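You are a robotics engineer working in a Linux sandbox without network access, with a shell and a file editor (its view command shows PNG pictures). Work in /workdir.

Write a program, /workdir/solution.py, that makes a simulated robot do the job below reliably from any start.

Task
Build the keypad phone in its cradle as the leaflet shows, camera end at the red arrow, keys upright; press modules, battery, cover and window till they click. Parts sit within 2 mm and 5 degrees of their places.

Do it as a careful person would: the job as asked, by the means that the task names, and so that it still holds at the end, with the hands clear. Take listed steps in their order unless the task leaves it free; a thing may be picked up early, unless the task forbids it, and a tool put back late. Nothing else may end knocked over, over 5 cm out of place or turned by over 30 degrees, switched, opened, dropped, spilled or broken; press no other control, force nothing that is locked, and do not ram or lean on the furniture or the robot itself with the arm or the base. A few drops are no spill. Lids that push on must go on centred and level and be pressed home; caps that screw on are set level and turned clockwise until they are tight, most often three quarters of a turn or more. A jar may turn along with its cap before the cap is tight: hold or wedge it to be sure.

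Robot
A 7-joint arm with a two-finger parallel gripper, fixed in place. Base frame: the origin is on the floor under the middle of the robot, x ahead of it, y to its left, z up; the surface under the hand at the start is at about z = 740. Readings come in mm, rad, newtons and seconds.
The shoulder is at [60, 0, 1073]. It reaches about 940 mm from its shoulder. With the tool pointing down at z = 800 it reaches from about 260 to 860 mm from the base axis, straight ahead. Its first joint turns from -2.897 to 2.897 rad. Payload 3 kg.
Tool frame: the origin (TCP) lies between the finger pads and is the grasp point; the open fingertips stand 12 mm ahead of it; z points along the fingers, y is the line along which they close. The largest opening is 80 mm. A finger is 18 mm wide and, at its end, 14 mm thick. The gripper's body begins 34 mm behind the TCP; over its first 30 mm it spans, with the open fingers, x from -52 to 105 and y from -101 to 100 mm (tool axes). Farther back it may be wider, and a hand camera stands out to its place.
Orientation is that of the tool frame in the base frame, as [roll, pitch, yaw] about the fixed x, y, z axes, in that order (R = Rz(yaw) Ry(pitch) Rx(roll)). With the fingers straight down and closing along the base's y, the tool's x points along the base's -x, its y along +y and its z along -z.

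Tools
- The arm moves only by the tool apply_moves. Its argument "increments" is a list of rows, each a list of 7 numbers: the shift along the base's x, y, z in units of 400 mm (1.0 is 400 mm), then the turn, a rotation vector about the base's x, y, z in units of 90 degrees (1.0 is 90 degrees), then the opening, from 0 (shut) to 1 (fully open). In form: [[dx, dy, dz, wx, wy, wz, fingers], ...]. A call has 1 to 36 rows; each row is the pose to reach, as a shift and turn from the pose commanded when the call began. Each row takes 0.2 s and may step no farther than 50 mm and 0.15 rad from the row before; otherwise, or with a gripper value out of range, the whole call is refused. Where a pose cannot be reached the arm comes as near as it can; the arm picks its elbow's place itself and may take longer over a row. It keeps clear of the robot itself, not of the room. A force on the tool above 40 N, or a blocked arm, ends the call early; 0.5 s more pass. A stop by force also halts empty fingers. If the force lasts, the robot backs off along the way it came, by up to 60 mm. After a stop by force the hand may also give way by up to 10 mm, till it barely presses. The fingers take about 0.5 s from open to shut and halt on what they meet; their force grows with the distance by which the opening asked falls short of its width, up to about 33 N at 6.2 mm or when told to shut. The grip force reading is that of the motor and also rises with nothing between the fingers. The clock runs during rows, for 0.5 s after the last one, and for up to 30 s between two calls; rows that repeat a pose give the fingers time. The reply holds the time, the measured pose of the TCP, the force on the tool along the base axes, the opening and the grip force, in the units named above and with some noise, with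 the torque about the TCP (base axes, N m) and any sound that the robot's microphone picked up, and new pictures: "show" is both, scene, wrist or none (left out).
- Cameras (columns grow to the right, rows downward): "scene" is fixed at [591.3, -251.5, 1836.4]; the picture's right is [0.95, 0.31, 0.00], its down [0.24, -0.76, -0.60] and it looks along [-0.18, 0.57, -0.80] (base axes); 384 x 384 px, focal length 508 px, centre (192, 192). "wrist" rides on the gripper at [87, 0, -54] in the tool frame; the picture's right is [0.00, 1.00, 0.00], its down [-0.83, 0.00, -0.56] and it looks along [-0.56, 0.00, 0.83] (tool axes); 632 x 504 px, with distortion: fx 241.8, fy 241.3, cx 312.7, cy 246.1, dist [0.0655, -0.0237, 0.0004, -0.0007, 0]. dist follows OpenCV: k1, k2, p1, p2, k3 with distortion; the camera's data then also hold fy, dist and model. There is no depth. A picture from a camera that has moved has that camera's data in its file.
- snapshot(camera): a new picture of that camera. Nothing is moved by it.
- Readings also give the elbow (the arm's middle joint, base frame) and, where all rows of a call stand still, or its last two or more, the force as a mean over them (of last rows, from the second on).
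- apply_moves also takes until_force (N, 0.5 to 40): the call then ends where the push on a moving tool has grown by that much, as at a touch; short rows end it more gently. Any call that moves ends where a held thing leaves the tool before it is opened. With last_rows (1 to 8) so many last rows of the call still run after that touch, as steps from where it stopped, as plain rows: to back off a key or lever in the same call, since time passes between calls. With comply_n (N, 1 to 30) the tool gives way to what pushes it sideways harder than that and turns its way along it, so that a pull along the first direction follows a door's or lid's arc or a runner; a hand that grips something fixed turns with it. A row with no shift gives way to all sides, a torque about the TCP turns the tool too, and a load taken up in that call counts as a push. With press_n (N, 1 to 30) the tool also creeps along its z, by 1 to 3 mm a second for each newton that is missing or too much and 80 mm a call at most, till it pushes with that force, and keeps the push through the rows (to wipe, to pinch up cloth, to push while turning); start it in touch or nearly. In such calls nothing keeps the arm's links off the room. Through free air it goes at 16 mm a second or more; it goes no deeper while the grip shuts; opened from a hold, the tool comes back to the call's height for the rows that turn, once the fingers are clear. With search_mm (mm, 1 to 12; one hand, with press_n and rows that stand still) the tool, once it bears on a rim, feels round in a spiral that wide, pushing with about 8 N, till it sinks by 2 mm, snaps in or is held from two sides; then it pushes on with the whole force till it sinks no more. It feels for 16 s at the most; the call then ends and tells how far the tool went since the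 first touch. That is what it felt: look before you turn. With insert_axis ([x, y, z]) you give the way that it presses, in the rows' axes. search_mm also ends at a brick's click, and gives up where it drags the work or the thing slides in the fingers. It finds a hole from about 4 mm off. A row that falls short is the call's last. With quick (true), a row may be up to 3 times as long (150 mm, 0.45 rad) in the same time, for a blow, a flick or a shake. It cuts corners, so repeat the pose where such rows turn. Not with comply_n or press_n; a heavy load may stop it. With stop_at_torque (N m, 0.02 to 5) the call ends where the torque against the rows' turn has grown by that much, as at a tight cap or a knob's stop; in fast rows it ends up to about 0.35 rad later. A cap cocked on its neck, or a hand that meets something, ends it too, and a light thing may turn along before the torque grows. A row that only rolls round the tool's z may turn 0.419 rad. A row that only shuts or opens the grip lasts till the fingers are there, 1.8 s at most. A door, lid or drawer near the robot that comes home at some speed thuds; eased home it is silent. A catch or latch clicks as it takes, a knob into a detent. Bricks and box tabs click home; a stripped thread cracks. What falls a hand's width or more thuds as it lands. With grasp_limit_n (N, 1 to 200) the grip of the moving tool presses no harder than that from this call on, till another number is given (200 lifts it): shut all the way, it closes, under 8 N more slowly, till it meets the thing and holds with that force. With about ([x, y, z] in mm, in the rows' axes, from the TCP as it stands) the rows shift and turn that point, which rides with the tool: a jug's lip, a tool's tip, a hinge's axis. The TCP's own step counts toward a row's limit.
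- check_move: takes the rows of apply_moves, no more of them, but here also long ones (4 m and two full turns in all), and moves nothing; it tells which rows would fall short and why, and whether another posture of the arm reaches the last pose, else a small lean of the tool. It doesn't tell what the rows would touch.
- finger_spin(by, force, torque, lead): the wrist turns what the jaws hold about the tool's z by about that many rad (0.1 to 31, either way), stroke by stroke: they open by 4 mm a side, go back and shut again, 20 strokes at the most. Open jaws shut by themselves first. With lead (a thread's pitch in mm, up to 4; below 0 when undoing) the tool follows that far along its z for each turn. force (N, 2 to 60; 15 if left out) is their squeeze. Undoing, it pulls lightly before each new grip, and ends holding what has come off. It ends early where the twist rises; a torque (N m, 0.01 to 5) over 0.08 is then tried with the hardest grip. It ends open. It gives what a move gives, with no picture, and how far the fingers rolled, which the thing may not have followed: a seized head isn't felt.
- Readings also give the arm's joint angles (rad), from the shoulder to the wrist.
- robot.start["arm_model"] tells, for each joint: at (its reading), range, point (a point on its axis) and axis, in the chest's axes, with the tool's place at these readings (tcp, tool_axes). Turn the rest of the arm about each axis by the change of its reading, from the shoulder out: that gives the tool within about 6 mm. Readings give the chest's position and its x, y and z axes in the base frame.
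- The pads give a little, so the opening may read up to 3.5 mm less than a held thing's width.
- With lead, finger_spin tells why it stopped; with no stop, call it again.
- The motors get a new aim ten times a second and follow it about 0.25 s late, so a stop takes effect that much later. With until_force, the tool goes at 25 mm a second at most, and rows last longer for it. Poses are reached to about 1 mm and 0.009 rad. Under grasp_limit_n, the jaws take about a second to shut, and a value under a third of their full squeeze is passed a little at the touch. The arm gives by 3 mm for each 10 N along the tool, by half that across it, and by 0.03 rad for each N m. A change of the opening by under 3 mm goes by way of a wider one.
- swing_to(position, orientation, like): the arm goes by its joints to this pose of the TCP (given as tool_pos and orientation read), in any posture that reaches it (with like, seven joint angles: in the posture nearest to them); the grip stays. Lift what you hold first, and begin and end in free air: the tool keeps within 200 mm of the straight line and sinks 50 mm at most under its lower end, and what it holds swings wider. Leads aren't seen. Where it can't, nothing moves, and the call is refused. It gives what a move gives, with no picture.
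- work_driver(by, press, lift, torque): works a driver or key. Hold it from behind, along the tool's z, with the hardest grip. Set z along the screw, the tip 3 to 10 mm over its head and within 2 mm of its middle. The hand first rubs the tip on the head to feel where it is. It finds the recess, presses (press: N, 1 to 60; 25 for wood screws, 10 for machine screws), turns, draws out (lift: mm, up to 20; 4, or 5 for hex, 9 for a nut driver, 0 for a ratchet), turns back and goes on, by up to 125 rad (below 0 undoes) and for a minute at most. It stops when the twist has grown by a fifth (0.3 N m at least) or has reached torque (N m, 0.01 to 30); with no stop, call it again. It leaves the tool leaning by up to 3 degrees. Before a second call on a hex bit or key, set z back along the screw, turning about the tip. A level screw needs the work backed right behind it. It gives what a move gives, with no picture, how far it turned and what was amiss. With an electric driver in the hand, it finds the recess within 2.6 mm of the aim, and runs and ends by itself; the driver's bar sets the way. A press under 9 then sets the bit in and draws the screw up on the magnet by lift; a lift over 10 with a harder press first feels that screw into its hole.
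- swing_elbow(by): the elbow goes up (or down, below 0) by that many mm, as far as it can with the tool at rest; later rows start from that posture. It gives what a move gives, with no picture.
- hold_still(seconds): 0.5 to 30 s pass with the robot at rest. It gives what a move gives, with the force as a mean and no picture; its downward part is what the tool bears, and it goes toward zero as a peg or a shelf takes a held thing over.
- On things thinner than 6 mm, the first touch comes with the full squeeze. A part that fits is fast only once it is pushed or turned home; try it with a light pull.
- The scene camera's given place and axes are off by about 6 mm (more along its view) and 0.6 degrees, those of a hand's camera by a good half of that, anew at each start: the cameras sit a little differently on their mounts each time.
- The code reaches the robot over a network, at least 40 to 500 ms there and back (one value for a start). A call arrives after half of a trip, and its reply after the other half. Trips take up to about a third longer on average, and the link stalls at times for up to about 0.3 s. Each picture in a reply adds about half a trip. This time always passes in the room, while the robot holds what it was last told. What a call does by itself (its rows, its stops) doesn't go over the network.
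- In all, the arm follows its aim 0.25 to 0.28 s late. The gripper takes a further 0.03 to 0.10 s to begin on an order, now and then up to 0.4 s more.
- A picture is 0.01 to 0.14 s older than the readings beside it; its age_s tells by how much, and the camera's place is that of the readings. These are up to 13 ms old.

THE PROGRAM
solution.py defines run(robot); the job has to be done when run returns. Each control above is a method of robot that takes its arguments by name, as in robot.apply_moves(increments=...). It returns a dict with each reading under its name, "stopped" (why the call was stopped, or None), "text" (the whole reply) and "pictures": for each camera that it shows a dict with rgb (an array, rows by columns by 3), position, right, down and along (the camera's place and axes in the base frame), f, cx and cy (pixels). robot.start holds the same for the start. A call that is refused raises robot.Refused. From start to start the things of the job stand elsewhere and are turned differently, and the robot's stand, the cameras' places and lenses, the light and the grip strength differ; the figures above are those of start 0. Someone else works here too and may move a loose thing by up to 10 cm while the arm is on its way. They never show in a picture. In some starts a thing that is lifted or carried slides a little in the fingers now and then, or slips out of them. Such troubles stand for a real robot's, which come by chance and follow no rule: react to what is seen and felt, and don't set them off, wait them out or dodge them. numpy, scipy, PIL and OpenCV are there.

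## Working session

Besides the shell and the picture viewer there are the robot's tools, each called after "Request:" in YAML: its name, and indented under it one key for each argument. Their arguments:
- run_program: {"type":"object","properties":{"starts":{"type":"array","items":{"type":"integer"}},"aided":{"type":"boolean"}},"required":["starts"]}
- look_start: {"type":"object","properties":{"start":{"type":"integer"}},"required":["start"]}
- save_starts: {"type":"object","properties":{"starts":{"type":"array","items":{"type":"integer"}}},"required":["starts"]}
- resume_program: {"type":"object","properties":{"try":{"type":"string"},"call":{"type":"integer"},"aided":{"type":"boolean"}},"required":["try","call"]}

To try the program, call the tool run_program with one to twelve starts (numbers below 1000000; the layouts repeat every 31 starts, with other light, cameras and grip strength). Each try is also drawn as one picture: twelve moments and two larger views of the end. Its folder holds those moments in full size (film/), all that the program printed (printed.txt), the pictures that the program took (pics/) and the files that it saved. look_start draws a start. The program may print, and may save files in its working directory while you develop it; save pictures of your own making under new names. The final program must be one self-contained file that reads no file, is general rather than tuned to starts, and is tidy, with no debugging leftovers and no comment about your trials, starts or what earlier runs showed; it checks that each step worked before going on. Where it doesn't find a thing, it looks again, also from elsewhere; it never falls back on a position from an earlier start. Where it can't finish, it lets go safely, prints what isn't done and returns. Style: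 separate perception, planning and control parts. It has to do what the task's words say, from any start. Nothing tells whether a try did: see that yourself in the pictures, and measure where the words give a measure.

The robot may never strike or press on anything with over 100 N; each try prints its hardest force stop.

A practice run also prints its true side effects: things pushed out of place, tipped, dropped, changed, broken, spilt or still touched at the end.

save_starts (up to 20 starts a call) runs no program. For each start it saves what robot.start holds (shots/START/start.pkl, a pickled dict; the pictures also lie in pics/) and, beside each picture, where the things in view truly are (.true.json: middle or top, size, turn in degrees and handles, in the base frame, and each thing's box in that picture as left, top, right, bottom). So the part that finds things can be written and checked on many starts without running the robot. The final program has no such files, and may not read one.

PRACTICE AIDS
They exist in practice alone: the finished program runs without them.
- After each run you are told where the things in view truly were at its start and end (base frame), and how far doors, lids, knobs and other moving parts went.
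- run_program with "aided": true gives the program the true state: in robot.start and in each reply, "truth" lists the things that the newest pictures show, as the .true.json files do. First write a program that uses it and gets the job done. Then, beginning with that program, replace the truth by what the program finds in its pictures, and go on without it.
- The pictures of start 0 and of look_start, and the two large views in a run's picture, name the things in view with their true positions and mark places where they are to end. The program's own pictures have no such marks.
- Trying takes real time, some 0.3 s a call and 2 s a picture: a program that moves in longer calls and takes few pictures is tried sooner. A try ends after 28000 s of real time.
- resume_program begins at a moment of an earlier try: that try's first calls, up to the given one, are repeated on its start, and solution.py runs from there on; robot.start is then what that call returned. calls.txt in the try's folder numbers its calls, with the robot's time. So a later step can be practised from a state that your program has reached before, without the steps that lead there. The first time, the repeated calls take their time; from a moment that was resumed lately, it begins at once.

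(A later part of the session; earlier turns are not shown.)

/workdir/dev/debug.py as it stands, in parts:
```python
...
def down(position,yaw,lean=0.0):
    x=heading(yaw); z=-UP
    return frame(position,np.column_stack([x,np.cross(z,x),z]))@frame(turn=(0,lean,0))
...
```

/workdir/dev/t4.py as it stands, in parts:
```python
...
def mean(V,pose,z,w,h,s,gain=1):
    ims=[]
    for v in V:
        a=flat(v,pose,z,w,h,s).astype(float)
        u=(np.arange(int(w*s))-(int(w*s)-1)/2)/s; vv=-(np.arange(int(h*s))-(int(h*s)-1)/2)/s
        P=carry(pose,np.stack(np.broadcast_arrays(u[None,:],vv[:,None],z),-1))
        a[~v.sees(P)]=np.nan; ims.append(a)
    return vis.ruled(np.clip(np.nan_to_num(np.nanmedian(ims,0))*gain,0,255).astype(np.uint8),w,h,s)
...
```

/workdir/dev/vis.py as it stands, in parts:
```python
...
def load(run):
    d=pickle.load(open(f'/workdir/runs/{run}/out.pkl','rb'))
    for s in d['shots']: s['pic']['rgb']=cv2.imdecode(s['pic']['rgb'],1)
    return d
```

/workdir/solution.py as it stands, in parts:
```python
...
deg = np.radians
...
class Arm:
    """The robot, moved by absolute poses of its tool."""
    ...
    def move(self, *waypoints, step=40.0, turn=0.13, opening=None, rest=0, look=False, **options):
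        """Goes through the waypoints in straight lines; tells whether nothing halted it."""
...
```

Request:
run_program:
  starts: [10]
  aided: true

```text
start 10: the program ran to its end; ended at 184 s after 86 calls; force stops 3, the hardest at 47 N; side effects: kp shell is still touched; picture: runs/011_start10/film.png
truly, at the start (base frame, mm): back shell middle [360.0, 578.0, 751.0], turned -46.0 degrees; main board middle [283.0, 657.0, 756.0], turned -46.0 degrees; number keypad middle [401.0, 321.0, 758.0], turned -54.0 degrees; call keypad middle [456.0, 244.0, 758.0], turned -54.0 degrees; charging port middle [171.0, 499.0, 756.0], turned -46.0 degrees; flat battery middle [245.0, 466.0, 757.0], turned -46.0 degrees; vibration motor middle [122.0, 550.0, 756.0], turned -46.0 degrees; loudspeaker middle [214.0, 541.0, 756.0], turned -46.0 degrees; square camera middle [165.0, 591.0, 756.0], turned -46.0 degrees; display middle [512.0, 303.0, 757.0], turned -54.0 degrees; earpiece middle [550.0, 250.0, 757.0], turned -54.0 degrees; front cover middle [488.0, 395.0, 750.0], turned 112.0 degrees; screen window middle [605.0, 345.0, 755.0], turned -54.0 degrees; parts board middle [259.0, 574.0, 747.0], turned -46.0 degrees; parts board middle [517.0, 322.0, 747.0], turned -54.0 degrees; leaflet middle [640.0, 613.0, 873.0], turned -47.0 degrees
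truly, at the end (base frame, mm): back shell middle [444.0, 512.0, 782.0], turned -44.0 degrees; main board middle [283.0, 657.0, 756.0], turned -46.0 degrees; number keypad middle [401.0, 321.0, 758.0], turned -54.0 degrees; call keypad middle [456.0, 244.0, 758.0], turned -54.0 degrees; charging port middle [178.0, 503.0, 749.0], turned -47.0 degrees; flat battery middle [245.0, 466.0, 757.0], turned -46.0 degrees; vibration motor middle [122.0, 550.0, 756.0], turned -46.0 degrees; loudspeaker middle [214.0, 541.0, 756.0], turned -46.0 degrees; square camera middle [478.0, 556.0, 780.0], turned 34.0 degrees; display middle [512.0, 303.0, 757.0], turned -54.0 degrees; front cover middle [488.0, 395.0, 750.0], turned 112.0 degrees; screen window middle [605.0, 345.0, 755.0], turned -54.0 degrees; parts board middle [259.0, 574.0, 747.0], turned -46.0 degrees; parts board middle [517.0, 322.0, 747.0], turned -54.0 degrees; leaflet middle [640.0, 613.0, 873.0], turned -47.0 degrees; black audio lead middle [52.0, 731.0, 742.0]
at 47 N
  shut 14.5 12.3 [0.26 0.1  2.9 ] [-0.21 -0.18 -1.14 | -5.7 -4.1 1.5]
   #65 None stops so far: 1, the hardest at 47 N
  held [0.22 -0.90 -0.03 | -0.5 2.7 -9.3] 0.52 14.5
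   #66 None stops so far: 1, the hardest at 47 N
   #67 None stops so far: 1, the hardest at 47 N
  held [-0.00 -0.01 -0.00 | -0.0 1.1 -4.8] 0.45 14.5
  base [417.62 485.26 752.92] 0.09
   #68 None stops so far: 1, the hardest at 47 N
   #69 None stops so far: 1, the hardest at 47 N
   #70 None stops so far: 1, the hardest at 47 N
   #71 None stops so far: 1, the hardest at 47 N
   #72 None stops so far: 1, the hardest at 47 N
   #73 None stops so far: 1, the hardest at 47 N
  hover False [-0.11 0.31 3.70 | -0.9 6.6 -0.5] [-0.03  0.06  0.28]
   #74 None stops so far: 1, the hardest at 47 N
  open 25.9 [-0.06  0.1   0.99]
   #75 None stops so far: 1, the hardest at 47 N
   #76 None stops so far: 1, the hardest at 47 N
  lies [0.38 0.28 -0.41 | -17.6 5.9 23.3] 0.15 ([178.0, 503.0, 749.0], -47.0, 90, [745.0, 754.0])
   #77 None stops so far: 1, the hardest at 47 N
   #78 None stops so far: 1, the hardest at 47 N
  press 0 [-0.49  0.67 -0.89] [ 1.22 -0.99  5.13] 0
   #79 None stops so far: 1, the hardest at 47 N
  press -1 [-0.71  1.02 -0.79] [ 0.3  -2.14  9.25] 0
   #80 None stops so far: 1, the hardest at 47 N
  press -2 [-0.49  0.95 -0.79] [ 1.84  2.47 12.08] 0
   #81 None stops so far: 1, the hardest at 47 N
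  press -3 [-0.77  0.81 -0.49] [-2.26 -0.29 20.98] 0
   #82 None stops so far: 1, the hardest at 47 N
  press -4.5 [-1.06  0.67 -0.49] [-2.15 -1.02 31.16] 0
   #83 stopped in row 7: the force on the tool passed its limit at 41 N (the readings are from after the stop); the commanded pose is now the measured one stops so far: 2, the hardest at 47 N / stopped in row 7: the force on the tool passed its limit at 41 N (the readings are from after the stop); the commanded pose is now the measured one
  press -6 [-1.2   0.81 -0.99] [-0.65 -1.72  4.31] 0
   #84 None stops so far: 2, the hardest at 47 N
  press -7.5 [-2.33  0.95 -0.48] [-2.78 -2.13 21.41] 0
   #85 stopped in row 2: the force on the tool passed its limit at 45 N (the readings are from after the stop); the commanded pose is now the measured one stops so far: 3, the hardest at 47 N / stopped in row 2: the force on the tool passed its limit at 45 N (the readings are from after the stop); the commanded pose is now the measured one
   #86 None stops so far: 3, the hardest at 47 N
  lies [0.69 1.44 -0.41 | -4.6 -14.3 1.3] 0.1
```

```bash
cd /workdir; grep -v 'None stops so far' runs/011_start10/printed.txt | cut -c1-260 | head -70
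```

```text
[0.69 1.52 7.61 | 0.7 0.5 5.7]
[-0.19 1.77 7.06 | 1.2 0.5 6.0]
{'back shell': (np.float64(0.83), np.float64(746.76)), 'main board': (np.float64(0.93), np.float64(754.74)), 'number keypad': (np.float64(0.98), np.float64(754.0)), 'call keypad': (np.float64(0.97), np.float64(753.86)), 'charging port': (np.float64(0.78), np.f
touch [-0.2   0.5   1.23] [-0.42 -0.26  0.13]
touch [-0.62  0.92  0.03] [0.88 0.06 1.98]
touch [-0.41  0.43  0.13] [0.99 1.81 2.9 ]
touch [-0.48 -0.07  0.33] [-1.43  0.19  7.53]
touch [-0.48 -0.07  0.33] [-0.3   1.1  12.51]
pick back shell [359.84 577.31 746.31] 0.92
  at [0.71 -0.67 -0.36 | -1.1 2.5 -2.3] [-0.01 -0.16 -0.04]
  shut 55.1 22.3 [ 0.01 -0.04  0.  ] [0.71 -0.67 -0.46 | -1.1 2.5 -2.3]
  held [0.70 -0.00 0.21 | -3.5 -1.1 -0.5] 0.84 55.1
  held [-0.09 0.12 -0.09 | 2.8 -1.3 -1.4] 0.87 55.1
  base [417.65 487.37 739.86] 0.94
  hover False [-0.03 -0.05 2.27 | 0.5 -3.5 -6.7] [-0.77 -1.09 -0.35]
  down [0.02 0.13 1.47 | 3.5 1.7 2.3] [0.19 0.02 2.5 ]
  open 59.0 [-0.52  0.26  0.87]
  lies [0.04 0.01 1.55 | -0.8 3.0 2.8] 0.92 ([417.0, 488.0, 758.0], -45.0, 0, [752.0, 765.0])
CALL 31
pick camera [166.13 591.65 754.  ] 0.86
  at [0.59 -0.29 -0.66 | 4.3 -0.4 4.8] [ 0.07 -0.11 -0.02]
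  shut 11.0 14.6 [-0.11  0.02 -0.06] [0.52 -0.22 -0.56 | 2.3 -0.4 4.8]
  held [0.28 -0.05 -0.01 | -12.6 1.9 -1.5] 1.0 11.0
  held [0.03 0.10 0.01 | 5.0 -4.0 5.3] 1.0 11.0
  base [417.59 487.18 753.56] 0.87
  hover False [0.21 -0.16 2.27 | 4.1 -1.0 1.0] [ 0.52  0.   -0.22]
  down [0.21 -0.16 0.37 | 4.1 -1.0 1.0] [0.52 0.28 1.5 ]
  open 15.2 [ 0.08  0.18 -0.15]
  lies [0.05 0.24 1.06 | -7.1 5.6 -10.1] 1.0 ([452.0, 522.0, 758.0], -45.0, 0, [755.0, 760.0])
  press 0 [-0.03  1.01 -1.08] [-0.22  0.03  0.01] 0
   #52 None heard: snap
  press -1 [-0.03  1.01  0.82] [0.19 0.11 0.46] 0
  press -2 [-0.6   0.16  0.62] [-1.68  0.31  4.19] 0
  press -3 [-0.6   0.16  0.72] [-3.01  0.74  6.26] 0
  press -4.5 [-0.6   0.31  0.92] [-2.89 -0.02 13.27] 0
  press -6 [-0.6   0.16  1.12] [-4.77 -1.63 22.86] 0
  press -7.5 [-0.81  0.24  1.52] [-9.39 -7.75 37.22] 0
   #58 stopped in row 2: the force on the tool passed its limit at 47 N (the readings are from after the stop); the commanded pose is now the measured one stops so far: 1, the hardest at 47 N / stopped in row 2: the force on the tool passed its limit at 47 N (
   #59 None heard: pop / stops so far: 1, the hardest at 47 N
  lies [-0.02 -1.28 -0.02 | -118.8 6.9 5.1] 0.45
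CALL 59
pick charging port [169.43 498.75 756.  ] 0.33
  at [-0.82 0.49 -3.04 | -7.7 -4.1 1.5] [-0.01 -0.21  6.27]
  shut 14.5 12.3 [0.26 0.1  2.9 ] [-0.21 -0.18 -1.14 | -5.7 -4.1 1.5]
  held [0.22 -0.90 -0.03 | -0.5 2.7 -9.3] 0.52 14.5
  held [-0.00 -0.01 -0.00 | -0.0 1.1 -4.8] 0.45 14.5
  base [417.62 485.26 752.92] 0.09
  hover False [-0.11 0.31 3.70 | -0.9 6.6 -0.5] [-0.03  0.06  0.28]
  open 25.9 [-0.06  0.1   0.99]
  lies [0.38 0.28 -0.41 | -17.6 5.9 23.3] 0.15 ([178.0, 503.0, 749.0], -47.0, 90, [745.0, 754.0])
  press 0 [-0.49  0.67 -0.89] [ 1.22 -0.99  5.13] 0
  press -1 [-0.71  1.02 -0.79] [ 0.3  -2.14  9.25] 0
  press -2 [-0.49  0.95 -0.79] [ 1.84  2.47 12.08] 0
  press -3 [-0.77  0.81 -0.49] [-2.26 -0.29 20.98] 0
  press -4.5 [-1.06  0.67 -0.49] [-2.15 -1.02 31.16] 0
   #83 stopped in row 7: the force on the tool passed its limit at 41 N (the readings are from after the stop); the commanded pose is now the measured one stops so far: 2, the hardest at 47 N / stopped in row 7: the force on the tool passed its limit at 41 N (
  press -6 [-1.2   0.81 -0.99] [-0.65 -1.72  4.31] 0
  press -7.5 [-2.33  0.95 -0.48] [-2.78 -2.13 21.41] 0
   #85 stopped in row 2: the force on the tool passed its limit at 45 N (the readings are from after the stop); the commanded pose is now the measured one stops so far: 3, the hardest at 47 N / stopped in row 2: the force on the tool passed its limit at 45 N (
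  lies [0.69 1.44 -0.41 | -4.6 -14.3 1.3] 0.1
```

View /workdir/runs/011_start10/film.png

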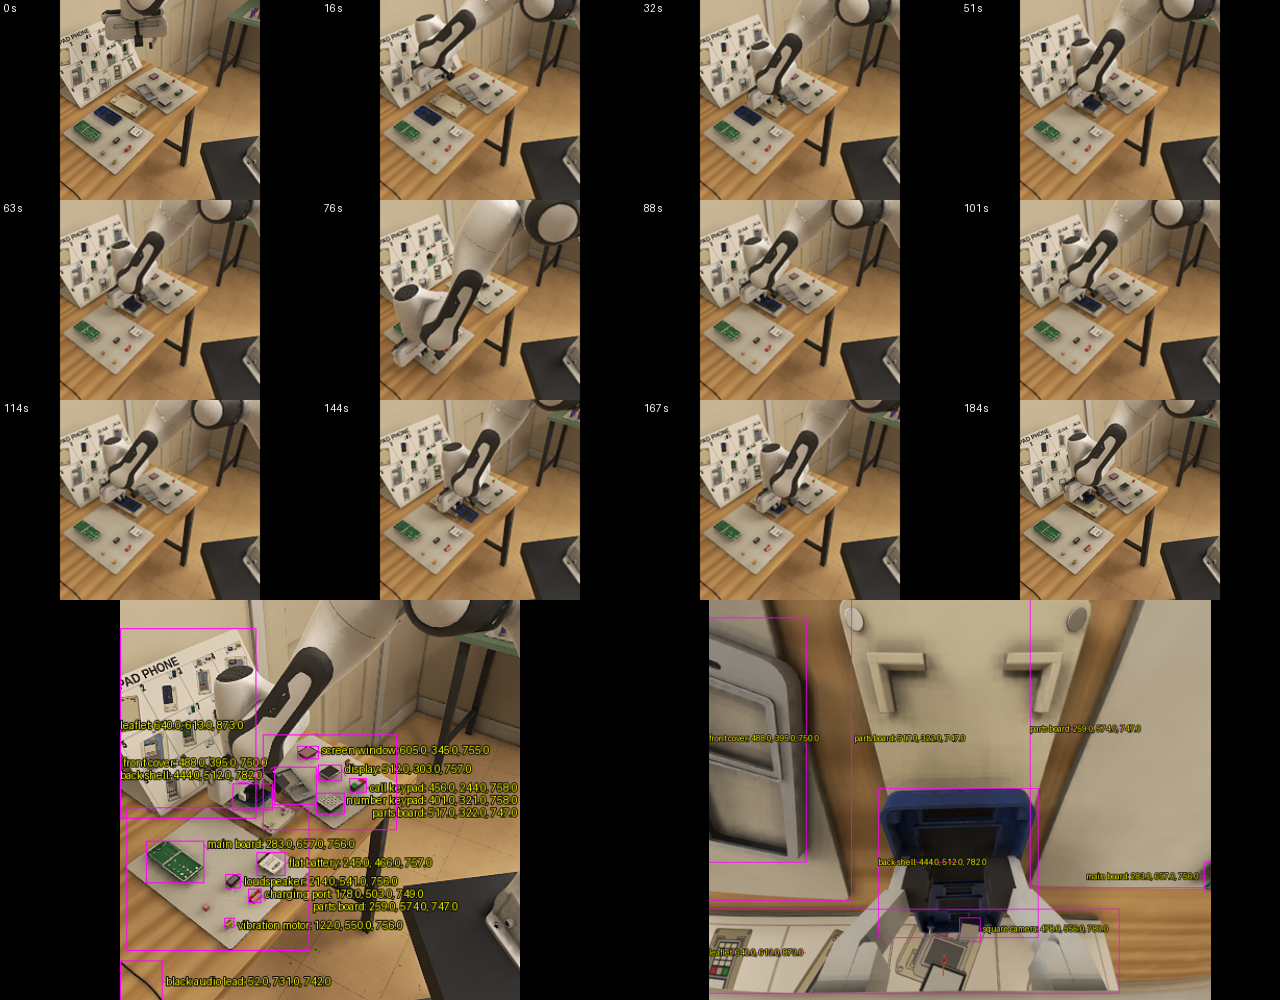

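```bash
cd /workdir; sed -n 20,52p runs/011_start10/calls.txt | cut -c1-330; cat dev/ex5.py | head -50; cat runs/008_start10/printed.txt | head -70 | cut -c1-200
```

```text
20 49.2 s apply_moves
21 51.0 s apply_moves
22 52.7 s apply_moves
23 53.8 s apply_moves
24 55.1 s apply_moves
25 56.5 s apply_moves
26 57.9 s apply_moves
27 59.2 s apply_moves
28 61.3 s apply_moves
29 63.0 s apply_moves
30 64.6 s apply_moves
31 66.2 s apply_moves
32 69.0 s apply_moves
33 70.7 s apply_moves
34 71.7 s apply_moves
35 73.1 s apply_moves
36 75.8 s apply_moves
37 77.3 s apply_moves
38 81.4 s apply_moves
39 83.3 s apply_moves
40 85.0 s apply_moves
41 86.2 s apply_moves
42 87.5 s apply_moves
43 88.8 s apply_moves
44 90.1 s apply_moves
45 91.4 s apply_moves
46 93.6 s apply_moves
47 95.1 s apply_moves
48 96.6 s apply_moves
49 98.2 s apply_moves
50 100.5 s apply_moves
51 102.8 s apply_moves
52 104.9 s apply_moves
def run(robot):
    a=Arm(robot)
    np.set_printoptions(precision=2,suppress=True)
    def err(tag):
        print(tag,a.last['time_s'],a.pos-a.p,1000*Rot.from_matrix(a.rot@a.R.T).as_rotvec(),a.last['stopped'])
    def rows(tag,ds,w=(0,0,0),**kw):
        try:
            a.last=robot.apply_moves(increments=[[d[0]/400,d[1]/400,d[2]/400]+[v/(np.pi/2) for v in w]+[1] for d in ds],**kw)
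        except robot.Refused as e:
            print(tag,'refused',e); return
        a.p=a.p+ds[-1]; a.R=Rot.from_rotvec(w).as_matrix()@a.R; err(tag)
    R=down_pose(np.radians(-136))
    a.go([425,480,850],R); err('go')
    for i in range(6): rows('0.2x',[(0.2,0,0)],comply_n=30)
    for i in range(6): rows('-0.2x',[(-0.2,0,0)],comply_n=30)
    for i in range(3): rows('0.5y',[(0,0.5,0)],comply_n=30)
    for i in range(3): rows('-0.5y',[(0,-0.5,0)],comply_n=30)
    for i in range(3): rows('wz 3',[(0,0,0)],(0,0,0.003),comply_n=30)
    for i in range(3): rows('wx 3',[(0,0,0.1)],(0.003,0,0),comply_n=30)
    for i in range(2): rows('-10z',[(0,0,-10)],comply_n=30)
    for i in range(2): rows('+10z',[(0,0,5),(0,0,10)],comply_n=30)
    for i in range(2): rows('40x',[(40,0,0)],comply_n=30)
    for i in range(2): rows('-40x',[(-20,0,0),(-40,0,0)],comply_n=30)
    for i in range(3): rows('-3z until',[(0,0,-1),(0,0,-2),(0,0,-3)],comply_n=30,until_force=3)
    for i in range(2): rows('zero',[(0,0,0)])
    for i in range(2): rows('zero c',[(0,0,0)],comply_n=30)
    for i in range(3): rows('big rot',[(0,0,0)],(0,0,0.14),comply_n=30)
    out=[]
    T={t['name']:t for t in robot.start['truth']}
    A=np.array([0.,0,0])
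    def look(name,c,yaw,lean,d,roll=0):
        R=down_pose(np.radians(yaw))@Rot.from_euler('yx',[lean,roll],degrees=True).as_matrix()
        al=R@np.array([-0.40,0,0.917])
        cam=np.array(c)-al*d
        p=cam-R@CAM_AT
        if p[2]<790: cam=cam-al*(790-p[2])/abs(al[2])
        a.cam_to(cam,R,hold=3)
        r=robot.snapshot(camera='wrist'); out.append((name,c,r)); print(name,r['tool_pos'],r['orientation'])
    for n,c in [('cradle',[420,490,755]),('shell',[360,578,751]),('main',[283,657,756]),('cover',[488,395,750])]:
        for yaw,lean,d,roll in [(-136,0,90,0),(-136,15,130,0),(-136,-15,110,0),(-46,0,90,0),(-46,15,120,0),(-1,0,100,0),(-226,0,90,0),(-226,15,120,0),(-181,0,160,0)]:
            if n=='main' and lean>0 and yaw==-136: lean=5
            look(n,c,yaw,lean,d,roll)
        a.go(a.p+[0,0,40],down_pose(np.radians(-136)))
    pickle.dump(out,open('out.pkl','wb'))
go 2.0 [1.6 0.6 0.3] [-6.8  -1.01  0.66] None
0.2x 2.9 [1.3 0.6 0.5] [-5.41 -2.45  0.65] None
0.2x 3.8 [1.1 0.6 0.5] [-5.41 -2.45  0.65] None
0.2x 4.7 [0.9 0.6 0.5] [-5.41 -2.45  0.65] None
0.2x 5.7 [1.9 0.3 0.5] [-5.41 -2.45  0.65] None
0.2x 6.6 [1.6 0.4 0.5] [-5.41 -2.45  0.65] None
0.2x 7.5 [1.4 0.4 0.5] [-5.41 -2.45  0.65] None
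-0.2x 8.4 [1.6 0.4 0.5] [-5.41 -2.45  0.65] None
-0.2x 9.3 [1.8 0.4 0.5] [-5.41 -2.45  0.65] None
-0.2x 10.3 [2.  0.4 0.5] [-5.41 -2.45  0.65] None
-0.2x 11.2 [1.1 0.5 0.6] [-5.41 -2.45  0.65] None
-0.2x 12.1 [1.3 0.4 0.6] [-5.41 -2.45  0.65] None
-0.2x 13.0 [1.5 0.4 0.6] [-5.41 -2.45  0.65] None
0.5y 13.9 [ 1.5 -0.1  0.6] [-5.41 -2.45  0.65] None
0.5y 14.9 [1.6 0.7 0.5] [-5.41 -2.45  0.65] None
0.5y 15.8 [1.7 0.2 0.5] [-5.41 -2.45  0.65] None
-0.5y 16.7 [1.7 0.6 0.5] [-5.41 -2.45  0.65] None
-0.5y 17.6 [1.7 1.1 0.5] [-5.41 -2.45  0.65] None
-0.5y 18.6 [1.7 0.7 0.4] [-5.41 -2.45  0.65] None
wz 3 19.5 [1.6 0.7 0.3] [-5.41 -2.46 -2.35] None
wz 3 20.4 [1.6 0.7 0.3] [-5.39 -2.49  2.65] None
wz 3 21.4 [1.6 0.7 0.3] [-5.39 -2.49 -0.35] None
wx 3 22.3 [1.5 0.5 0.2] [ 0.08 -3.98 -0.36] None
wx 3 23.2 [1.6 0.6 0.2] [-2.92 -3.98 -0.37] None
wx 3 24.1 [1.6 0.6 0.1] [-5.92 -3.98 -0.37] None
-10z 25.0 [ 1.5  0.8 -0. ] [-5.92 -3.98 -0.37] None
-10z 26.0 [1.5 0.7 0.7] [-5.92 -3.98 -0.37] None
+10z 27.1 [1.5 0.6 0.5] [-5.92 -3.98 -0.37] None
+10z 28.2 [1.4 0.7 0.5] [-5.92 -3.98 -0.37] None
40x 29.1 [1.4 1.3 0.3] [-6.46 -0.31  0.65] None
40x 30.0 [1.7 1.4 1.2] [-1.51  0.36 -0.34] None
-40x 31.1 [1.4 0.2 0.9] [-0.13 -3.9  -2.35] None
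-40x 32.3 [1.4 0.9 0.1] [-0.13 -3.9  -2.35] None
-3z until 33.6 [1.6 0.3 0.7] [ 1.29 -2.5  -2.34] None
-3z until 34.9 [2.  0.3 1.1] [ 1.29 -2.5  -2.34] None
-3z until 36.2 [1.9 0.3 0.9] [-0.11 -1.07 -2.34] None
zero 37.1 [1.9 0.3 1.1] [ 1.29 -2.5  -2.34] None
zero 38.0 [1.9 0.3 1. ] [-0.11 -1.07 -2.34] None
zero c 39.0 [1.9 0.3 1. ] [ 1.29 -2.5  -2.34] None
zero c 39.9 [1.9 0.3 1. ] [ 1.29 -2.5  -2.34] None
big rot 40.8 [1.7 0.5 1.1] [ 1.63 -2.29 -0.34] None
big rot 41.7 [1.5 0.7 1.2] [ 0.09 -3.29  5.65] None
big rot 42.6 [1.4 0.8 0.1] [ 1.47 -3.61  0.65] None
Traceback (most recent call last):
  File "solution.py", line 80, in run
    look(n,c,yaw,lean,d,roll)
    ~~~~^^^^^^^^^^^^^^^^^^^^^
  File "solution.py", line 76, in look
    r=robot.snapshot(camera='wrist'); out.append((name,c,r)); print(name,r['tool_pos'],r['orientation'])
                                                                         ~^^^^^^^^^^^^
KeyError: 'tool_pos'
```

```bash
cd /workdir; cat > dev/e2.py <<'E'
def run(robot):
    arm=Arm(robot); rng=np.random.default_rng(0); out=[]
    P=down((425,480,850),deg(-136)); arm.move(P,rest=2)
    def rec(tag,d,r): out.append((tag,np.array(d),r['tool_pos'],r['orientation'],r['joint angles'],r['time_s']))
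    rec('start',np.zeros(6),arm.reply)
    def step(tag,d,n=1,rest=0,**k):
        row=np.r_[np.array(d[:3])/400,np.array(d[3:])/(np.pi/2)]
        rows=[[*(row*(i+1)/n).tolist(),1] for i in range(n)]; rows+=[rows[-1]]*rest
        rec(tag,d,robot.apply_moves(increments=rows,**k))
    for tag,k in (('plain',{}),('comply',dict(comply_n=30))):
        for ax in range(3):
            for sg in (1,-1):
                for i in range(14): step(tag+' ramp%d'%ax,np.eye(6)[ax]*.25*sg,**k)
        for i in range(30):
            d=np.r_[rng.uniform(-3,3,3),0,0,0]; step(tag+' rand',d,rest=1,**k); step(tag+' rand',-d,rest=1,**k)
        for i in range(10):
            step(tag+' hop',[0,0,4,0,0,0],n=2,**k); step(tag+' hop',[0,0,-4,0,0,0],n=2,**k)
    p=np.array(out[-1][2]); o=out[-1][3]
    for i in range(30):
        d=rng.uniform(-1.5,1.5,3)
        try: rec('swing',np.r_[p+d,o],robot.swing_to(position=(p+d).tolist(),orientation=list(o),like=list(out[-1][4])))
        except robot.Refused as e: print(e); break
    pickle.dump(out,open('out.pkl','wb'))
E
cat src/*.py dev/debug.py dev/e2.py > solution.py
```

```text
(no output)
```

Request:
run_program:
  starts: [10]
  aided: true

```text
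start 10: the program ran to its end; ended at 363 s after 359 calls; force stops 0; side effects: none; picture: runs/012_start10/film.png
truly, at the start (base frame, mm): back shell middle [360.0, 578.0, 751.0], turned -46.0 degrees; main board middle [283.0, 657.0, 756.0], turned -46.0 degrees; number keypad middle [401.0, 321.0, 758.0], turned -54.0 degrees; call keypad middle [456.0, 244.0, 758.0], turned -54.0 degrees; charging port middle [171.0, 499.0, 756.0], turned -46.0 degrees; flat battery middle [245.0, 466.0, 757.0], turned -46.0 degrees; vibration motor middle [122.0, 550.0, 756.0], turned -46.0 degrees; loudspeaker middle [214.0, 541.0, 756.0], turned -46.0 degrees; square camera middle [165.0, 591.0, 756.0], turned -46.0 degrees; display middle [512.0, 303.0, 757.0], turned -54.0 degrees; earpiece middle [550.0, 250.0, 757.0], turned -54.0 degrees; front cover middle [488.0, 395.0, 750.0], turned 112.0 degrees; screen window middle [605.0, 345.0, 755.0], turned -54.0 degrees; parts board middle [259.0, 574.0, 747.0], turned -46.0 degrees; parts board middle [517.0, 322.0, 747.0], turned -54.0 degrees; leaflet middle [640.0, 613.0, 873.0], turned -47.0 degrees
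truly, at the end (base frame, mm): back shell middle [360.0, 578.0, 751.0], turned -46.0 degrees; main board middle [283.0, 657.0, 756.0], turned -46.0 degrees; number keypad middle [401.0, 321.0, 758.0], turned -54.0 degrees; call keypad middle [456.0, 244.0, 758.0], turned -54.0 degrees; charging port middle [171.0, 499.0, 756.0], turned -46.0 degrees; flat battery middle [245.0, 466.0, 757.0], turned -46.0 degrees; vibration motor middle [122.0, 550.0, 756.0], turned -46.0 degrees; loudspeaker middle [214.0, 541.0, 756.0], turned -46.0 degrees; square camera middle [165.0, 591.0, 756.0], turned -46.0 degrees; display middle [512.0, 303.0, 757.0], turned -54.0 degrees; front cover middle [488.0, 395.0, 750.0], turned 112.0 degrees; screen window middle [605.0, 345.0, 755.0], turned -54.0 degrees; parts board middle [517.0, 322.0, 747.0], turned -54.0 degrees; parts board middle [259.0, 574.0, 747.0], turned -46.0 degrees; leaflet middle [640.0, 613.0, 873.0], turned -47.0 degrees
```

```bash
cd /workdir; cat > dev/t9.py <<'E'
import pickle,numpy as np,sys
np.set_printoptions(precision=2,suppress=True,linewidth=160)
o=pickle.load(open('/workdir/runs/012_start10/out.pkl','rb'))
import matplotlib
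E
python3 - <<'E'
import pickle,numpy as np,sys
np.set_printoptions(precision=2,suppress=True,linewidth=200)
o=pickle.load(open('/workdir/runs/012_start10/out.pkl','rb'))
p0=np.array(o[0][2]); c=np.zeros(3); prev=p0
from collections import defaultdict
D=defaultdict(list)
for tag,d,p,ori,q,t in o[1:]:
    p=np.array(p)
    if tag=='swing': D[tag].append(np.r_[p-d[:3],(np.array(ori)-d[3:]+np.pi)%(2*np.pi)*1e3-np.pi*1e3]); continue
    c=c+d[:3]; D[tag].append(np.r_[p-p0,p-p0-c,p-prev]); prev=p
for k,v in D.items():
    v=np.array(v)
    if 'ramp' in k:
        a=int(k[-1]); print(k,v[:,a])
    elif k=='swing': print(k); print(v[:15]); print(v.std(0))
    else:
        print(k,'err std',v[:,3:6].std(0),'mean',v[:,3:6].mean(0)); 
        for a in range(3): print('  ',np.sort(v[:,a]))
E
```

```text
plain ramp0 [-0.2 -1.  -0.4 -0.4 -0.4 -0.4 -0.4 -0.4 -0.1  0.9  0.8  0.8  0.8  0.8  1.   0.1 -0.1 -0.1  0.8 -0.4 -0.3 -1.6 -1.5 -1.4 -0.3 -0.1 -1.2 -1.3]
plain ramp1 [-0.7  0.2 -0.1 -0.4  0.8  0.8  0.6  0.7  1.1  1.9  1.9  1.9  1.9  1.9  1.9  1.9  1.9  1.9  1.   1.   1.   0.9  0.8  0.8 -0.2 -0.1 -0.1 -0.1]
plain ramp2 [-0.9 -0.9  0.2  0.2  0.2  0.2  0.2  1.1  1.1  1.   1.   1.   1.   1.   1.1  1.5  1.3  1.2  0.1  0.2  0.2 -0.6 -0.6 -1.3 -1.2 -0.8 -0.9 -0.8]
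plain rand err std [0.6  0.59 0.61] mean [-1.68 -0.67 -0.82]
   [-4.4 -4.3 -4.  -4.  -3.6 -3.5 -3.4 -3.4 -3.2 -3.2 -3.  -2.9 -2.7 -2.6 -2.6 -2.3 -2.3 -2.3 -2.3 -2.2 -2.1 -2.1 -2.1 -2.  -1.9 -1.9 -1.8 -1.7 -1.7 -1.6 -1.6 -1.6 -1.6 -1.5 -1.4 -1.4 -1.4 -1.4 -1.4
 -1.3 -1.3 -1.3 -1.3 -0.9 -0.9 -0.8 -0.7 -0.6 -0.6 -0.6 -0.5 -0.4 -0.2  0.3  0.6  0.7  1.   1.6  1.6  1.6]
   [-3.  -2.9 -2.9 -2.3 -2.3 -2.2 -2.1 -2.1 -2.  -1.9 -1.7 -1.5 -1.5 -1.5 -1.5 -1.4 -1.2 -1.2 -1.1 -1.  -1.  -1.  -0.9 -0.9 -0.8 -0.8 -0.8 -0.7 -0.7 -0.7 -0.6 -0.6 -0.6 -0.5 -0.4 -0.4 -0.4 -0.3 -0.3
 -0.2 -0.1  0.   0.   0.2  0.3  0.4  0.5  0.5  0.6  0.7  0.7  0.9  1.   1.1  1.4  1.6  1.6  1.6  2.   2.2]
   [-4.  -3.9 -3.4 -3.3 -3.3 -2.9 -2.5 -2.3 -2.  -2.  -2.  -1.9 -1.7 -1.6 -1.5 -1.4 -1.4 -1.3 -1.2 -1.2 -1.2 -1.  -1.  -1.  -0.9 -0.8 -0.8 -0.8 -0.8 -0.7 -0.7 -0.7 -0.6 -0.6 -0.5 -0.5 -0.5 -0.5 -0.5
 -0.3 -0.3 -0.1  0.   0.1  0.1  0.1  0.1  0.1  0.1  0.2  0.3  0.5  0.7  0.7  1.3  1.7  2.   2.1  2.1  2.2]
plain hop err std [0.57 0.54 0.34] mean [-1.56 -0.88 -1.24]
   [-2.5 -2.3 -2.3 -2.3 -2.2 -2.2 -1.9 -1.8 -1.6 -1.5 -1.3 -1.3 -1.2 -1.2 -1.2 -1.  -1.  -0.8 -0.8 -0.7]
   [-1.6 -1.5 -1.3 -1.3 -1.2 -1.2 -1.2 -1.2 -1.2 -1.2 -1.1 -1.1 -1.  -0.8 -0.4 -0.3 -0.3  0.1  0.1  0.1]
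   [-2.  -1.2 -1.2 -1.1 -1.1 -1.  -1.  -0.9 -0.8 -0.5  2.2  2.3  2.5  2.6  2.6  2.6  2.7  2.7  2.9  3. ]
comply ramp0 [-1.5 -1.5 -1.5 -0.4 -0.5 -0.5 -0.5 -0.5  0.3  0.3  0.3  0.3  0.3  1.4  1.4  0.4  0.5  0.5  0.5  0.5 -0.4 -0.4 -0.4 -0.4 -0.4 -1.5 -1.4 -1.4]
comply ramp1 [-0.8 -0.8 -0.8 -0.8  0.3  0.3  0.3  0.3  0.3  1.4  1.4  1.4  1.4  1.4  1.4  1.4  1.4  1.4  1.4  0.3  0.3  0.3  0.3  0.3 -0.7 -0.6 -0.6 -0.6]
comply ramp2 [-0.8 -0.8  0.1  0.1  0.1  0.1  0.1  1.2  1.2  1.2  1.2  1.2  2.1  2.   2.1  2.1  0.9  1.1  1.1  1.1  1.1  1.1  0.1  0.2  0.1  0.1  0.1 -0.9]
comply rand err std [0.29 0.25 0.25] mean [-1.58 -0.88 -0.64]
   [-4.4 -4.3 -4.3 -4.1 -3.9 -3.4 -2.6 -2.5 -2.5 -2.4 -2.1 -2.  -1.9 -1.9 -1.8 -1.8 -1.8 -1.8 -1.8 -1.8 -1.8 -1.7 -1.7 -1.7 -1.7 -1.7 -1.7 -1.6 -1.6 -1.6 -1.6 -1.5 -1.5 -1.5 -1.5 -1.5 -1.5 -1.4 -1.3
 -1.3 -1.2 -1.1 -1.1 -1.1 -1.1 -0.5 -0.1 -0.1  0.2  0.3  0.4  0.4  0.5  0.5  0.6  1.1  1.2  1.5  1.5  1.6]
   [-2.7 -2.6 -2.3 -2.3 -2.2 -2.1 -2.1 -1.7 -1.7 -1.3 -1.3 -1.3 -1.1 -1.1 -1.1 -1.  -1.  -1.  -1.  -1.  -1.  -0.9 -0.9 -0.9 -0.9 -0.9 -0.8 -0.8 -0.8 -0.8 -0.8 -0.8 -0.8 -0.8 -0.8 -0.7 -0.7 -0.7 -0.7
 -0.7 -0.7 -0.6 -0.6 -0.6 -0.4 -0.4 -0.1  0.3  0.4  0.6  0.9  1.   1.3  1.3  1.6  1.6  1.8  1.8  1.9  2.1]
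   [-3.7 -3.6 -3.6 -3.3 -3.1 -2.7 -2.7 -2.7 -2.5 -1.9 -1.8 -1.6 -1.6 -1.  -0.9 -0.9 -0.9 -0.9 -0.8 -0.8 -0.8 -0.8 -0.8 -0.8 -0.8 -0.7 -0.7 -0.7 -0.7 -0.7 -0.7 -0.6 -0.6 -0.6 -0.6 -0.6 -0.6 -0.6 -0.5
 -0.5 -0.5 -0.4 -0.3 -0.3 -0.2 -0.2  0.1  0.5  0.6  0.6  0.8  0.9  1.4  1.5  1.6  1.6  1.7  1.9  1.9  2.3]
comply hop err std [0.15 0.11 0.26] mean [-1.47 -1.12 -0.63]
   [-1.7 -1.6 -1.6 -1.6 -1.6 -1.6 -1.6 -1.5 -1.5 -1.5 -1.4 -1.4 -1.4 -1.4 -1.4 -1.4 -1.4 -1.4 -1.4 -1. ]
   [-1.3 -1.2 -1.2 -1.2 -1.2 -1.2 -1.2 -1.2 -1.2 -1.2 -1.1 -1.1 -1.1 -1.1 -1.  -1.  -1.  -1.  -0.9 -0.9]
   [-0.7 -0.7 -0.6 -0.5 -0.4 -0.4 -0.4 -0.3 -0.2 -0.2  2.8  3.   3.1  3.1  3.2  3.3  3.3  3.3  3.3  3.4]
swing
[[ 0.02 -0.24 -0.82 -2.    0.    0.  ]
 [-0.31  0.06 -0.2   0.    0.    0.  ]
 [ 0.31 -0.63 -0.48 -2.    0.    0.  ]
 [-0.24  0.52 -0.48 -2.    0.    0.  ]
 [-0.37 -0.17  0.05 -2.    0.    0.  ]
 [-0.41 -0.02 -0.32 -2.    0.    0.  ]
 [ 0.17 -0.17  0.64 -2.    0.    0.  ]
 [-0.06 -0.42  0.31  0.    0.    0.  ]
 [-0.13 -0.31  0.11 -2.    0.    0.  ]
 [-0.02  0.1  -0.03  0.    0.    0.  ]
 [-0.43  0.34  0.41 -2.    0.    0.  ]
 [-0.08  0.04  0.51 -2.    0.    0.  ]
 [-0.32  0.08 -0.04 -2.    0.    0.  ]
 [ 0.3  -0.05  0.22  0.    0.    0.  ]
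 [-0.22  0.49 -0.21 -2.    0.    0.  ]]
[0.32 0.27 0.37 0.88 0.   0.  ]
```

```bash
cd /workdir; cat > dev/plot.py <<'E'
import numpy as np,cv2
def scatter(x,y,xr,yr,size=(700,700),im=None,c=(0,0,255)):
    W,H=size
    if im is None:
        im=np.full((H,W,3),255,np.uint8)
        for g in np.arange(np.ceil(xr[0]),xr[1]): u=int((g-xr[0])/(xr[1]-xr[0])*W); cv2.line(im,(u,0),(u,H),(220,220,220)); cv2.putText(im,'%g'%g,(u,H-4),0,.4,(0,0,0))
        for g in np.arange(np.ceil(yr[0]),yr[1]): v=int(H-(g-yr[0])/(yr[1]-yr[0])*H); cv2.line(im,(0,v),(W,v),(220,220,220)); cv2.putText(im,'%g'%g,(2,v),0,.4,(0,0,0))
    for a,b in zip(x,y): cv2.circle(im,(int((a-xr[0])/(xr[1]-xr[0])*W),int(H-(b-yr[0])/(yr[1]-yr[0])*H)),3,c,-1)
    return im
E
cd dev; python3 - <<'E'
import pickle,numpy as np,cv2
from plot import scatter
o=pickle.load(open('/workdir/runs/012_start10/out.pkl','rb'))
p0=np.array(o[0][2]); c=np.zeros(3); prev=p0; D={}
for tag,d,p,ori,q,t in o[1:]:
    if tag=='swing': continue
    p=np.array(p); c=c+d[:3]
    D.setdefault(tag,[]).append(np.r_[c-(prev-p0),p-prev,p-p0-c]); prev=p
ims=[]
for k in('plain rand','comply rand'):
    v=np.array(D[k]); im=None
    for a,col in enumerate([(0,0,255),(0,160,0),(255,0,0)]):
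        im=scatter(v[:,a]+v[:,6+a].mean(),v[:,3+a],(-4,4),(-4,4),im=im,c=col)
    ims.append(im)
cv2.imwrite('/workdir/view/a.png',np.hstack(ims))
E
```

```text
(no output)
```

View /workdir/view/a.png

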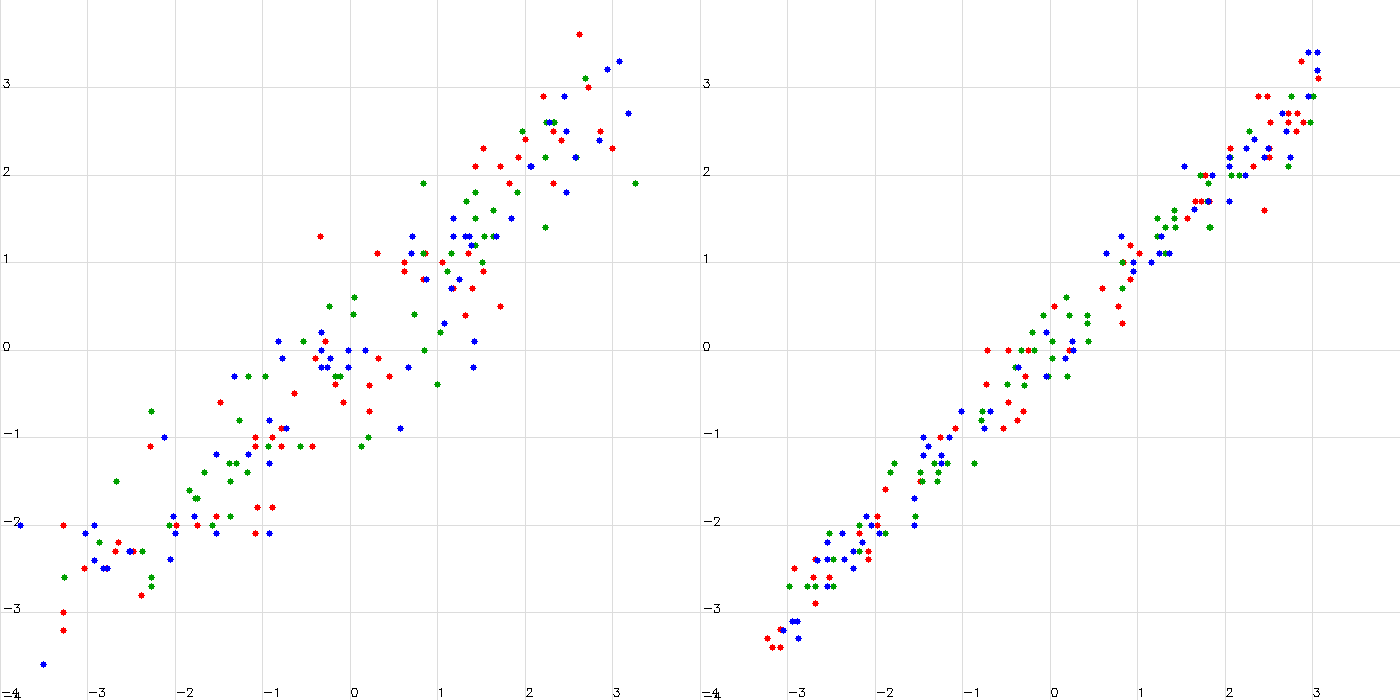

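```bash
cd /workdir; cat > dev/e3.py <<'E'
def run(robot):
    arm=Arm(robot); rng=np.random.default_rng(0); out=[]
    P=down((425,480,850),deg(-136)); arm.move(P,rest=2)
    def rec(tag,d,r): out.append((tag,np.array(d),np.array(r['tool_pos']),r['orientation'],r['joint angles'],r['time_s'])); return np.array(r['tool_pos'])
    rec('start',np.zeros((1,3)),arm.reply)
    def step(tag,ds,**k):
        rows=[[*(np.array(d)/400).tolist(),0,0,0,1] for d in ds]
        return rec(tag,ds,robot.apply_moves(increments=rows,comply_n=30,**k))
    mode=int(robot.start['tool_pos'][0]*10)%1000
    print(robot.start['tool_pos'])
    if abs(robot.start['tool_pos'][0]-331.6)<.5:
        for i in range(60):
            a=i%2; d=np.eye(3)[a]*rng.uniform(-3,3); step('single',[d]); step('single',[-d])
        for amp in (1.25,2.5,4):
          for a in (0,1):
            for sg in (1,-1):
              for i in range(6): step('blip %g %d %d'%(amp,a,sg),[np.eye(3)[a]*amp*sg,np.zeros(3)])
    else:
        p=step('init',[(1,1,1)]); p0=p.copy()
        for trial in range(16):
            T=p0+np.r_[rng.uniform(-2,2,2),0]; kind=trial%2; n=0
            p=step('go',[T-p])
            while n<14 and np.hypot(*(T-p)[:2])>0.15:
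                n+=1; e=T-p; bad=np.abs(e)>0.1; bad[2]=False
                d=e/(1+n*.5)*(bad if kind else np.array([1,1,0]))
                ex=rng.choice([-1,1],3)*rng.uniform(1.3,2.5,3)*(bad if kind else 1)
                p=step('try',[ex,d])
            e=T-p; p=step('down',[(0,0,-.7),(0,0,-1.4),(0,0,-2.1)]); print(kind,n,e,T-p); p=step('up',[(0,0,2.1)])
    pickle.dump(out,open('out.pkl','wb'))
E
cat src/*.py dev/debug.py dev/e3.py > solution.py
```

```text
(no output)
```

Request:
run_program:
  starts: [0,10]
  aided: true

```text
start 0: the program ran to its end; ended at 186 s after 193 calls; force stops 0; side effects: none; picture: runs/013_start0/film.png
truly, at the start (base frame, mm): back shell middle [387.0, 632.0, 751.0], turned -57.0 degrees; main board middle [327.0, 724.0, 756.0], turned -57.0 degrees; number keypad middle [428.0, 326.0, 758.0], turned -40.0 degrees; call keypad middle [501.0, 265.0, 758.0], turned -40.0 degrees; charging port middle [186.0, 592.0, 756.0], turned -57.0 degrees; flat battery middle [252.0, 545.0, 757.0], turned -57.0 degrees; loudspeaker middle [237.0, 624.0, 756.0], turned -57.0 degrees; square camera middle [199.0, 683.0, 756.0], turned -57.0 degrees; display middle [541.0, 336.0, 757.0], turned -40.0 degrees; earpiece middle [591.0, 294.0, 757.0], turned -40.0 degrees; front cover middle [510.0, 449.0, 750.0], turned -58.0 degrees; screen window middle [620.0, 400.0, 755.0], turned -40.0 degrees; parts board middle [287.0, 647.0, 747.0], turned -57.0 degrees; parts board middle [540.0, 356.0, 747.0], turned -40.0 degrees
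truly, at the end (base frame, mm): back shell middle [387.0, 632.0, 751.0], turned -57.0 degrees; main board middle [327.0, 724.0, 756.0], turned -57.0 degrees; number keypad middle [428.0, 326.0, 758.0], turned -40.0 degrees; call keypad middle [501.0, 265.0, 758.0], turned -40.0 degrees; flat battery middle [252.0, 545.0, 757.0], turned -57.0 degrees; display middle [541.0, 336.0, 757.0], turned -40.0 degrees; front cover middle [510.0, 449.0, 750.0], turned -58.0 degrees; screen window middle [620.0, 400.0, 755.0], turned -40.0 degrees; parts board middle [540.0, 356.0, 747.0], turned -40.0 degrees; parts board middle [287.0, 647.0, 747.0], turned -57.0 degrees; leaflet middle [663.0, 692.0, 873.0], turned -44.0 degrees
[331.6, 450.9, 1049.2]

start 10: the program ran to its end; ended at 182 s after 165 calls; force stops 0; side effects: none; picture: runs/013_start10/film.png
truly, at the start (base frame, mm): back shell middle [360.0, 578.0, 751.0], turned -46.0 degrees; main board middle [283.0, 657.0, 756.0], turned -46.0 degrees; number keypad middle [401.0, 321.0, 758.0], turned -54.0 degrees; call keypad middle [456.0, 244.0, 758.0], turned -54.0 degrees; charging port middle [171.0, 499.0, 756.0], turned -46.0 degrees; flat battery middle [245.0, 466.0, 757.0], turned -46.0 degrees; vibration motor middle [122.0, 550.0, 756.0], turned -46.0 degrees; loudspeaker middle [214.0, 541.0, 756.0], turned -46.0 degrees; square camera middle [165.0, 591.0, 756.0], turned -46.0 degrees; display middle [512.0, 303.0, 757.0], turned -54.0 degrees; earpiece middle [550.0, 250.0, 757.0], turned -54.0 degrees; front cover middle [488.0, 395.0, 750.0], turned 112.0 degrees; screen window middle [605.0, 345.0, 755.0], turned -54.0 degrees; parts board middle [259.0, 574.0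, 747.0], turned -46.0 degrees; parts board middle [517.0, 322.0, 747.0], turned -54.0 degrees; leaflet middle [640.0, 613.0, 873.0], turned -47.0 degrees
truly, at the end (base frame, mm): back shell middle [360.0, 578.0, 751.0], turned -46.0 degrees; main board middle [283.0, 657.0, 756.0], turned -46.0 degrees; number keypad middle [401.0, 321.0, 758.0], turned -54.0 degrees; call keypad middle [456.0, 244.0, 758.0], turned -54.0 degrees; charging port middle [171.0, 499.0, 756.0], turned -46.0 degrees; flat battery middle [245.0, 466.0, 757.0], turned -46.0 degrees; vibration motor middle [122.0, 550.0, 756.0], turned -46.0 degrees; loudspeaker middle [214.0, 541.0, 756.0], turned -46.0 degrees; square camera middle [165.0, 591.0, 756.0], turned -46.0 degrees; display middle [512.0, 303.0, 757.0], turned -54.0 degrees; front cover middle [488.0, 395.0, 750.0], turned 112.0 degrees; screen window middle [605.0, 345.0, 755.0], turned -54.0 degrees; parts board middle [517.0, 322.0, 747.0], turned -54.0 degrees; parts board middle [259.0, 574.0, 747.0], turned -46.0 degrees; leaflet middle [640.0, 613.0, 873.0], turned -47.0 degrees
[360.5, 428.2, 1068.9]
0 14 [-0.15  0.38 -0.1 ] [-0.05 -0.02  2.1 ]
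1 1 [ 0.09 -0.   -0.3 ] [0.09 0.2  2.  ]
0 5 [ 0.06  0.12 -0.1 ] [-0.34 -0.28  2.6 ]
1 5 [-0.1   0.09  0.2 ] [-0.1   0.09  2.4 ]
0 14 [0.02 0.26 0.2 ] [0.02 0.36 2.5 ]
1 0 [-0.12 -0.06  0.3 ] [-0.02  0.14  2.5 ]
0 6 [ 0.05  0.01 -0.6 ] [0.15 0.01 2.1 ]
1 6 [ 0.09 -0.05 -0.1 ] [ 0.29 -0.25  2.2 ]
0 9 [ 0.02 -0.05  0.1 ] [-0.38  0.05  2.4 ]
1 13 [-0.12  0.08  0.1 ] [-0.02  0.08  2.2 ]
0 10 [ 0.07  0.09 -0.5 ] [-0.13 -0.01  2.1 ]
1 4 [ 0.09 -0.05  0.1 ] [-0.01 -0.15  2.8 ]
0 8 [ 0.01 -0.15  0.7 ] [-0.19  0.15  2.6 ]
1 10 [ 0.   -0.05 -0.6 ] [ 0.2  -0.25  1.8 ]
0 0 [0.   0.07 0.9 ] [-0.2   0.07  2.7 ]
1 10 [-0.05 -0.05  0.1 ] [0.15 0.45 2.4 ]
```

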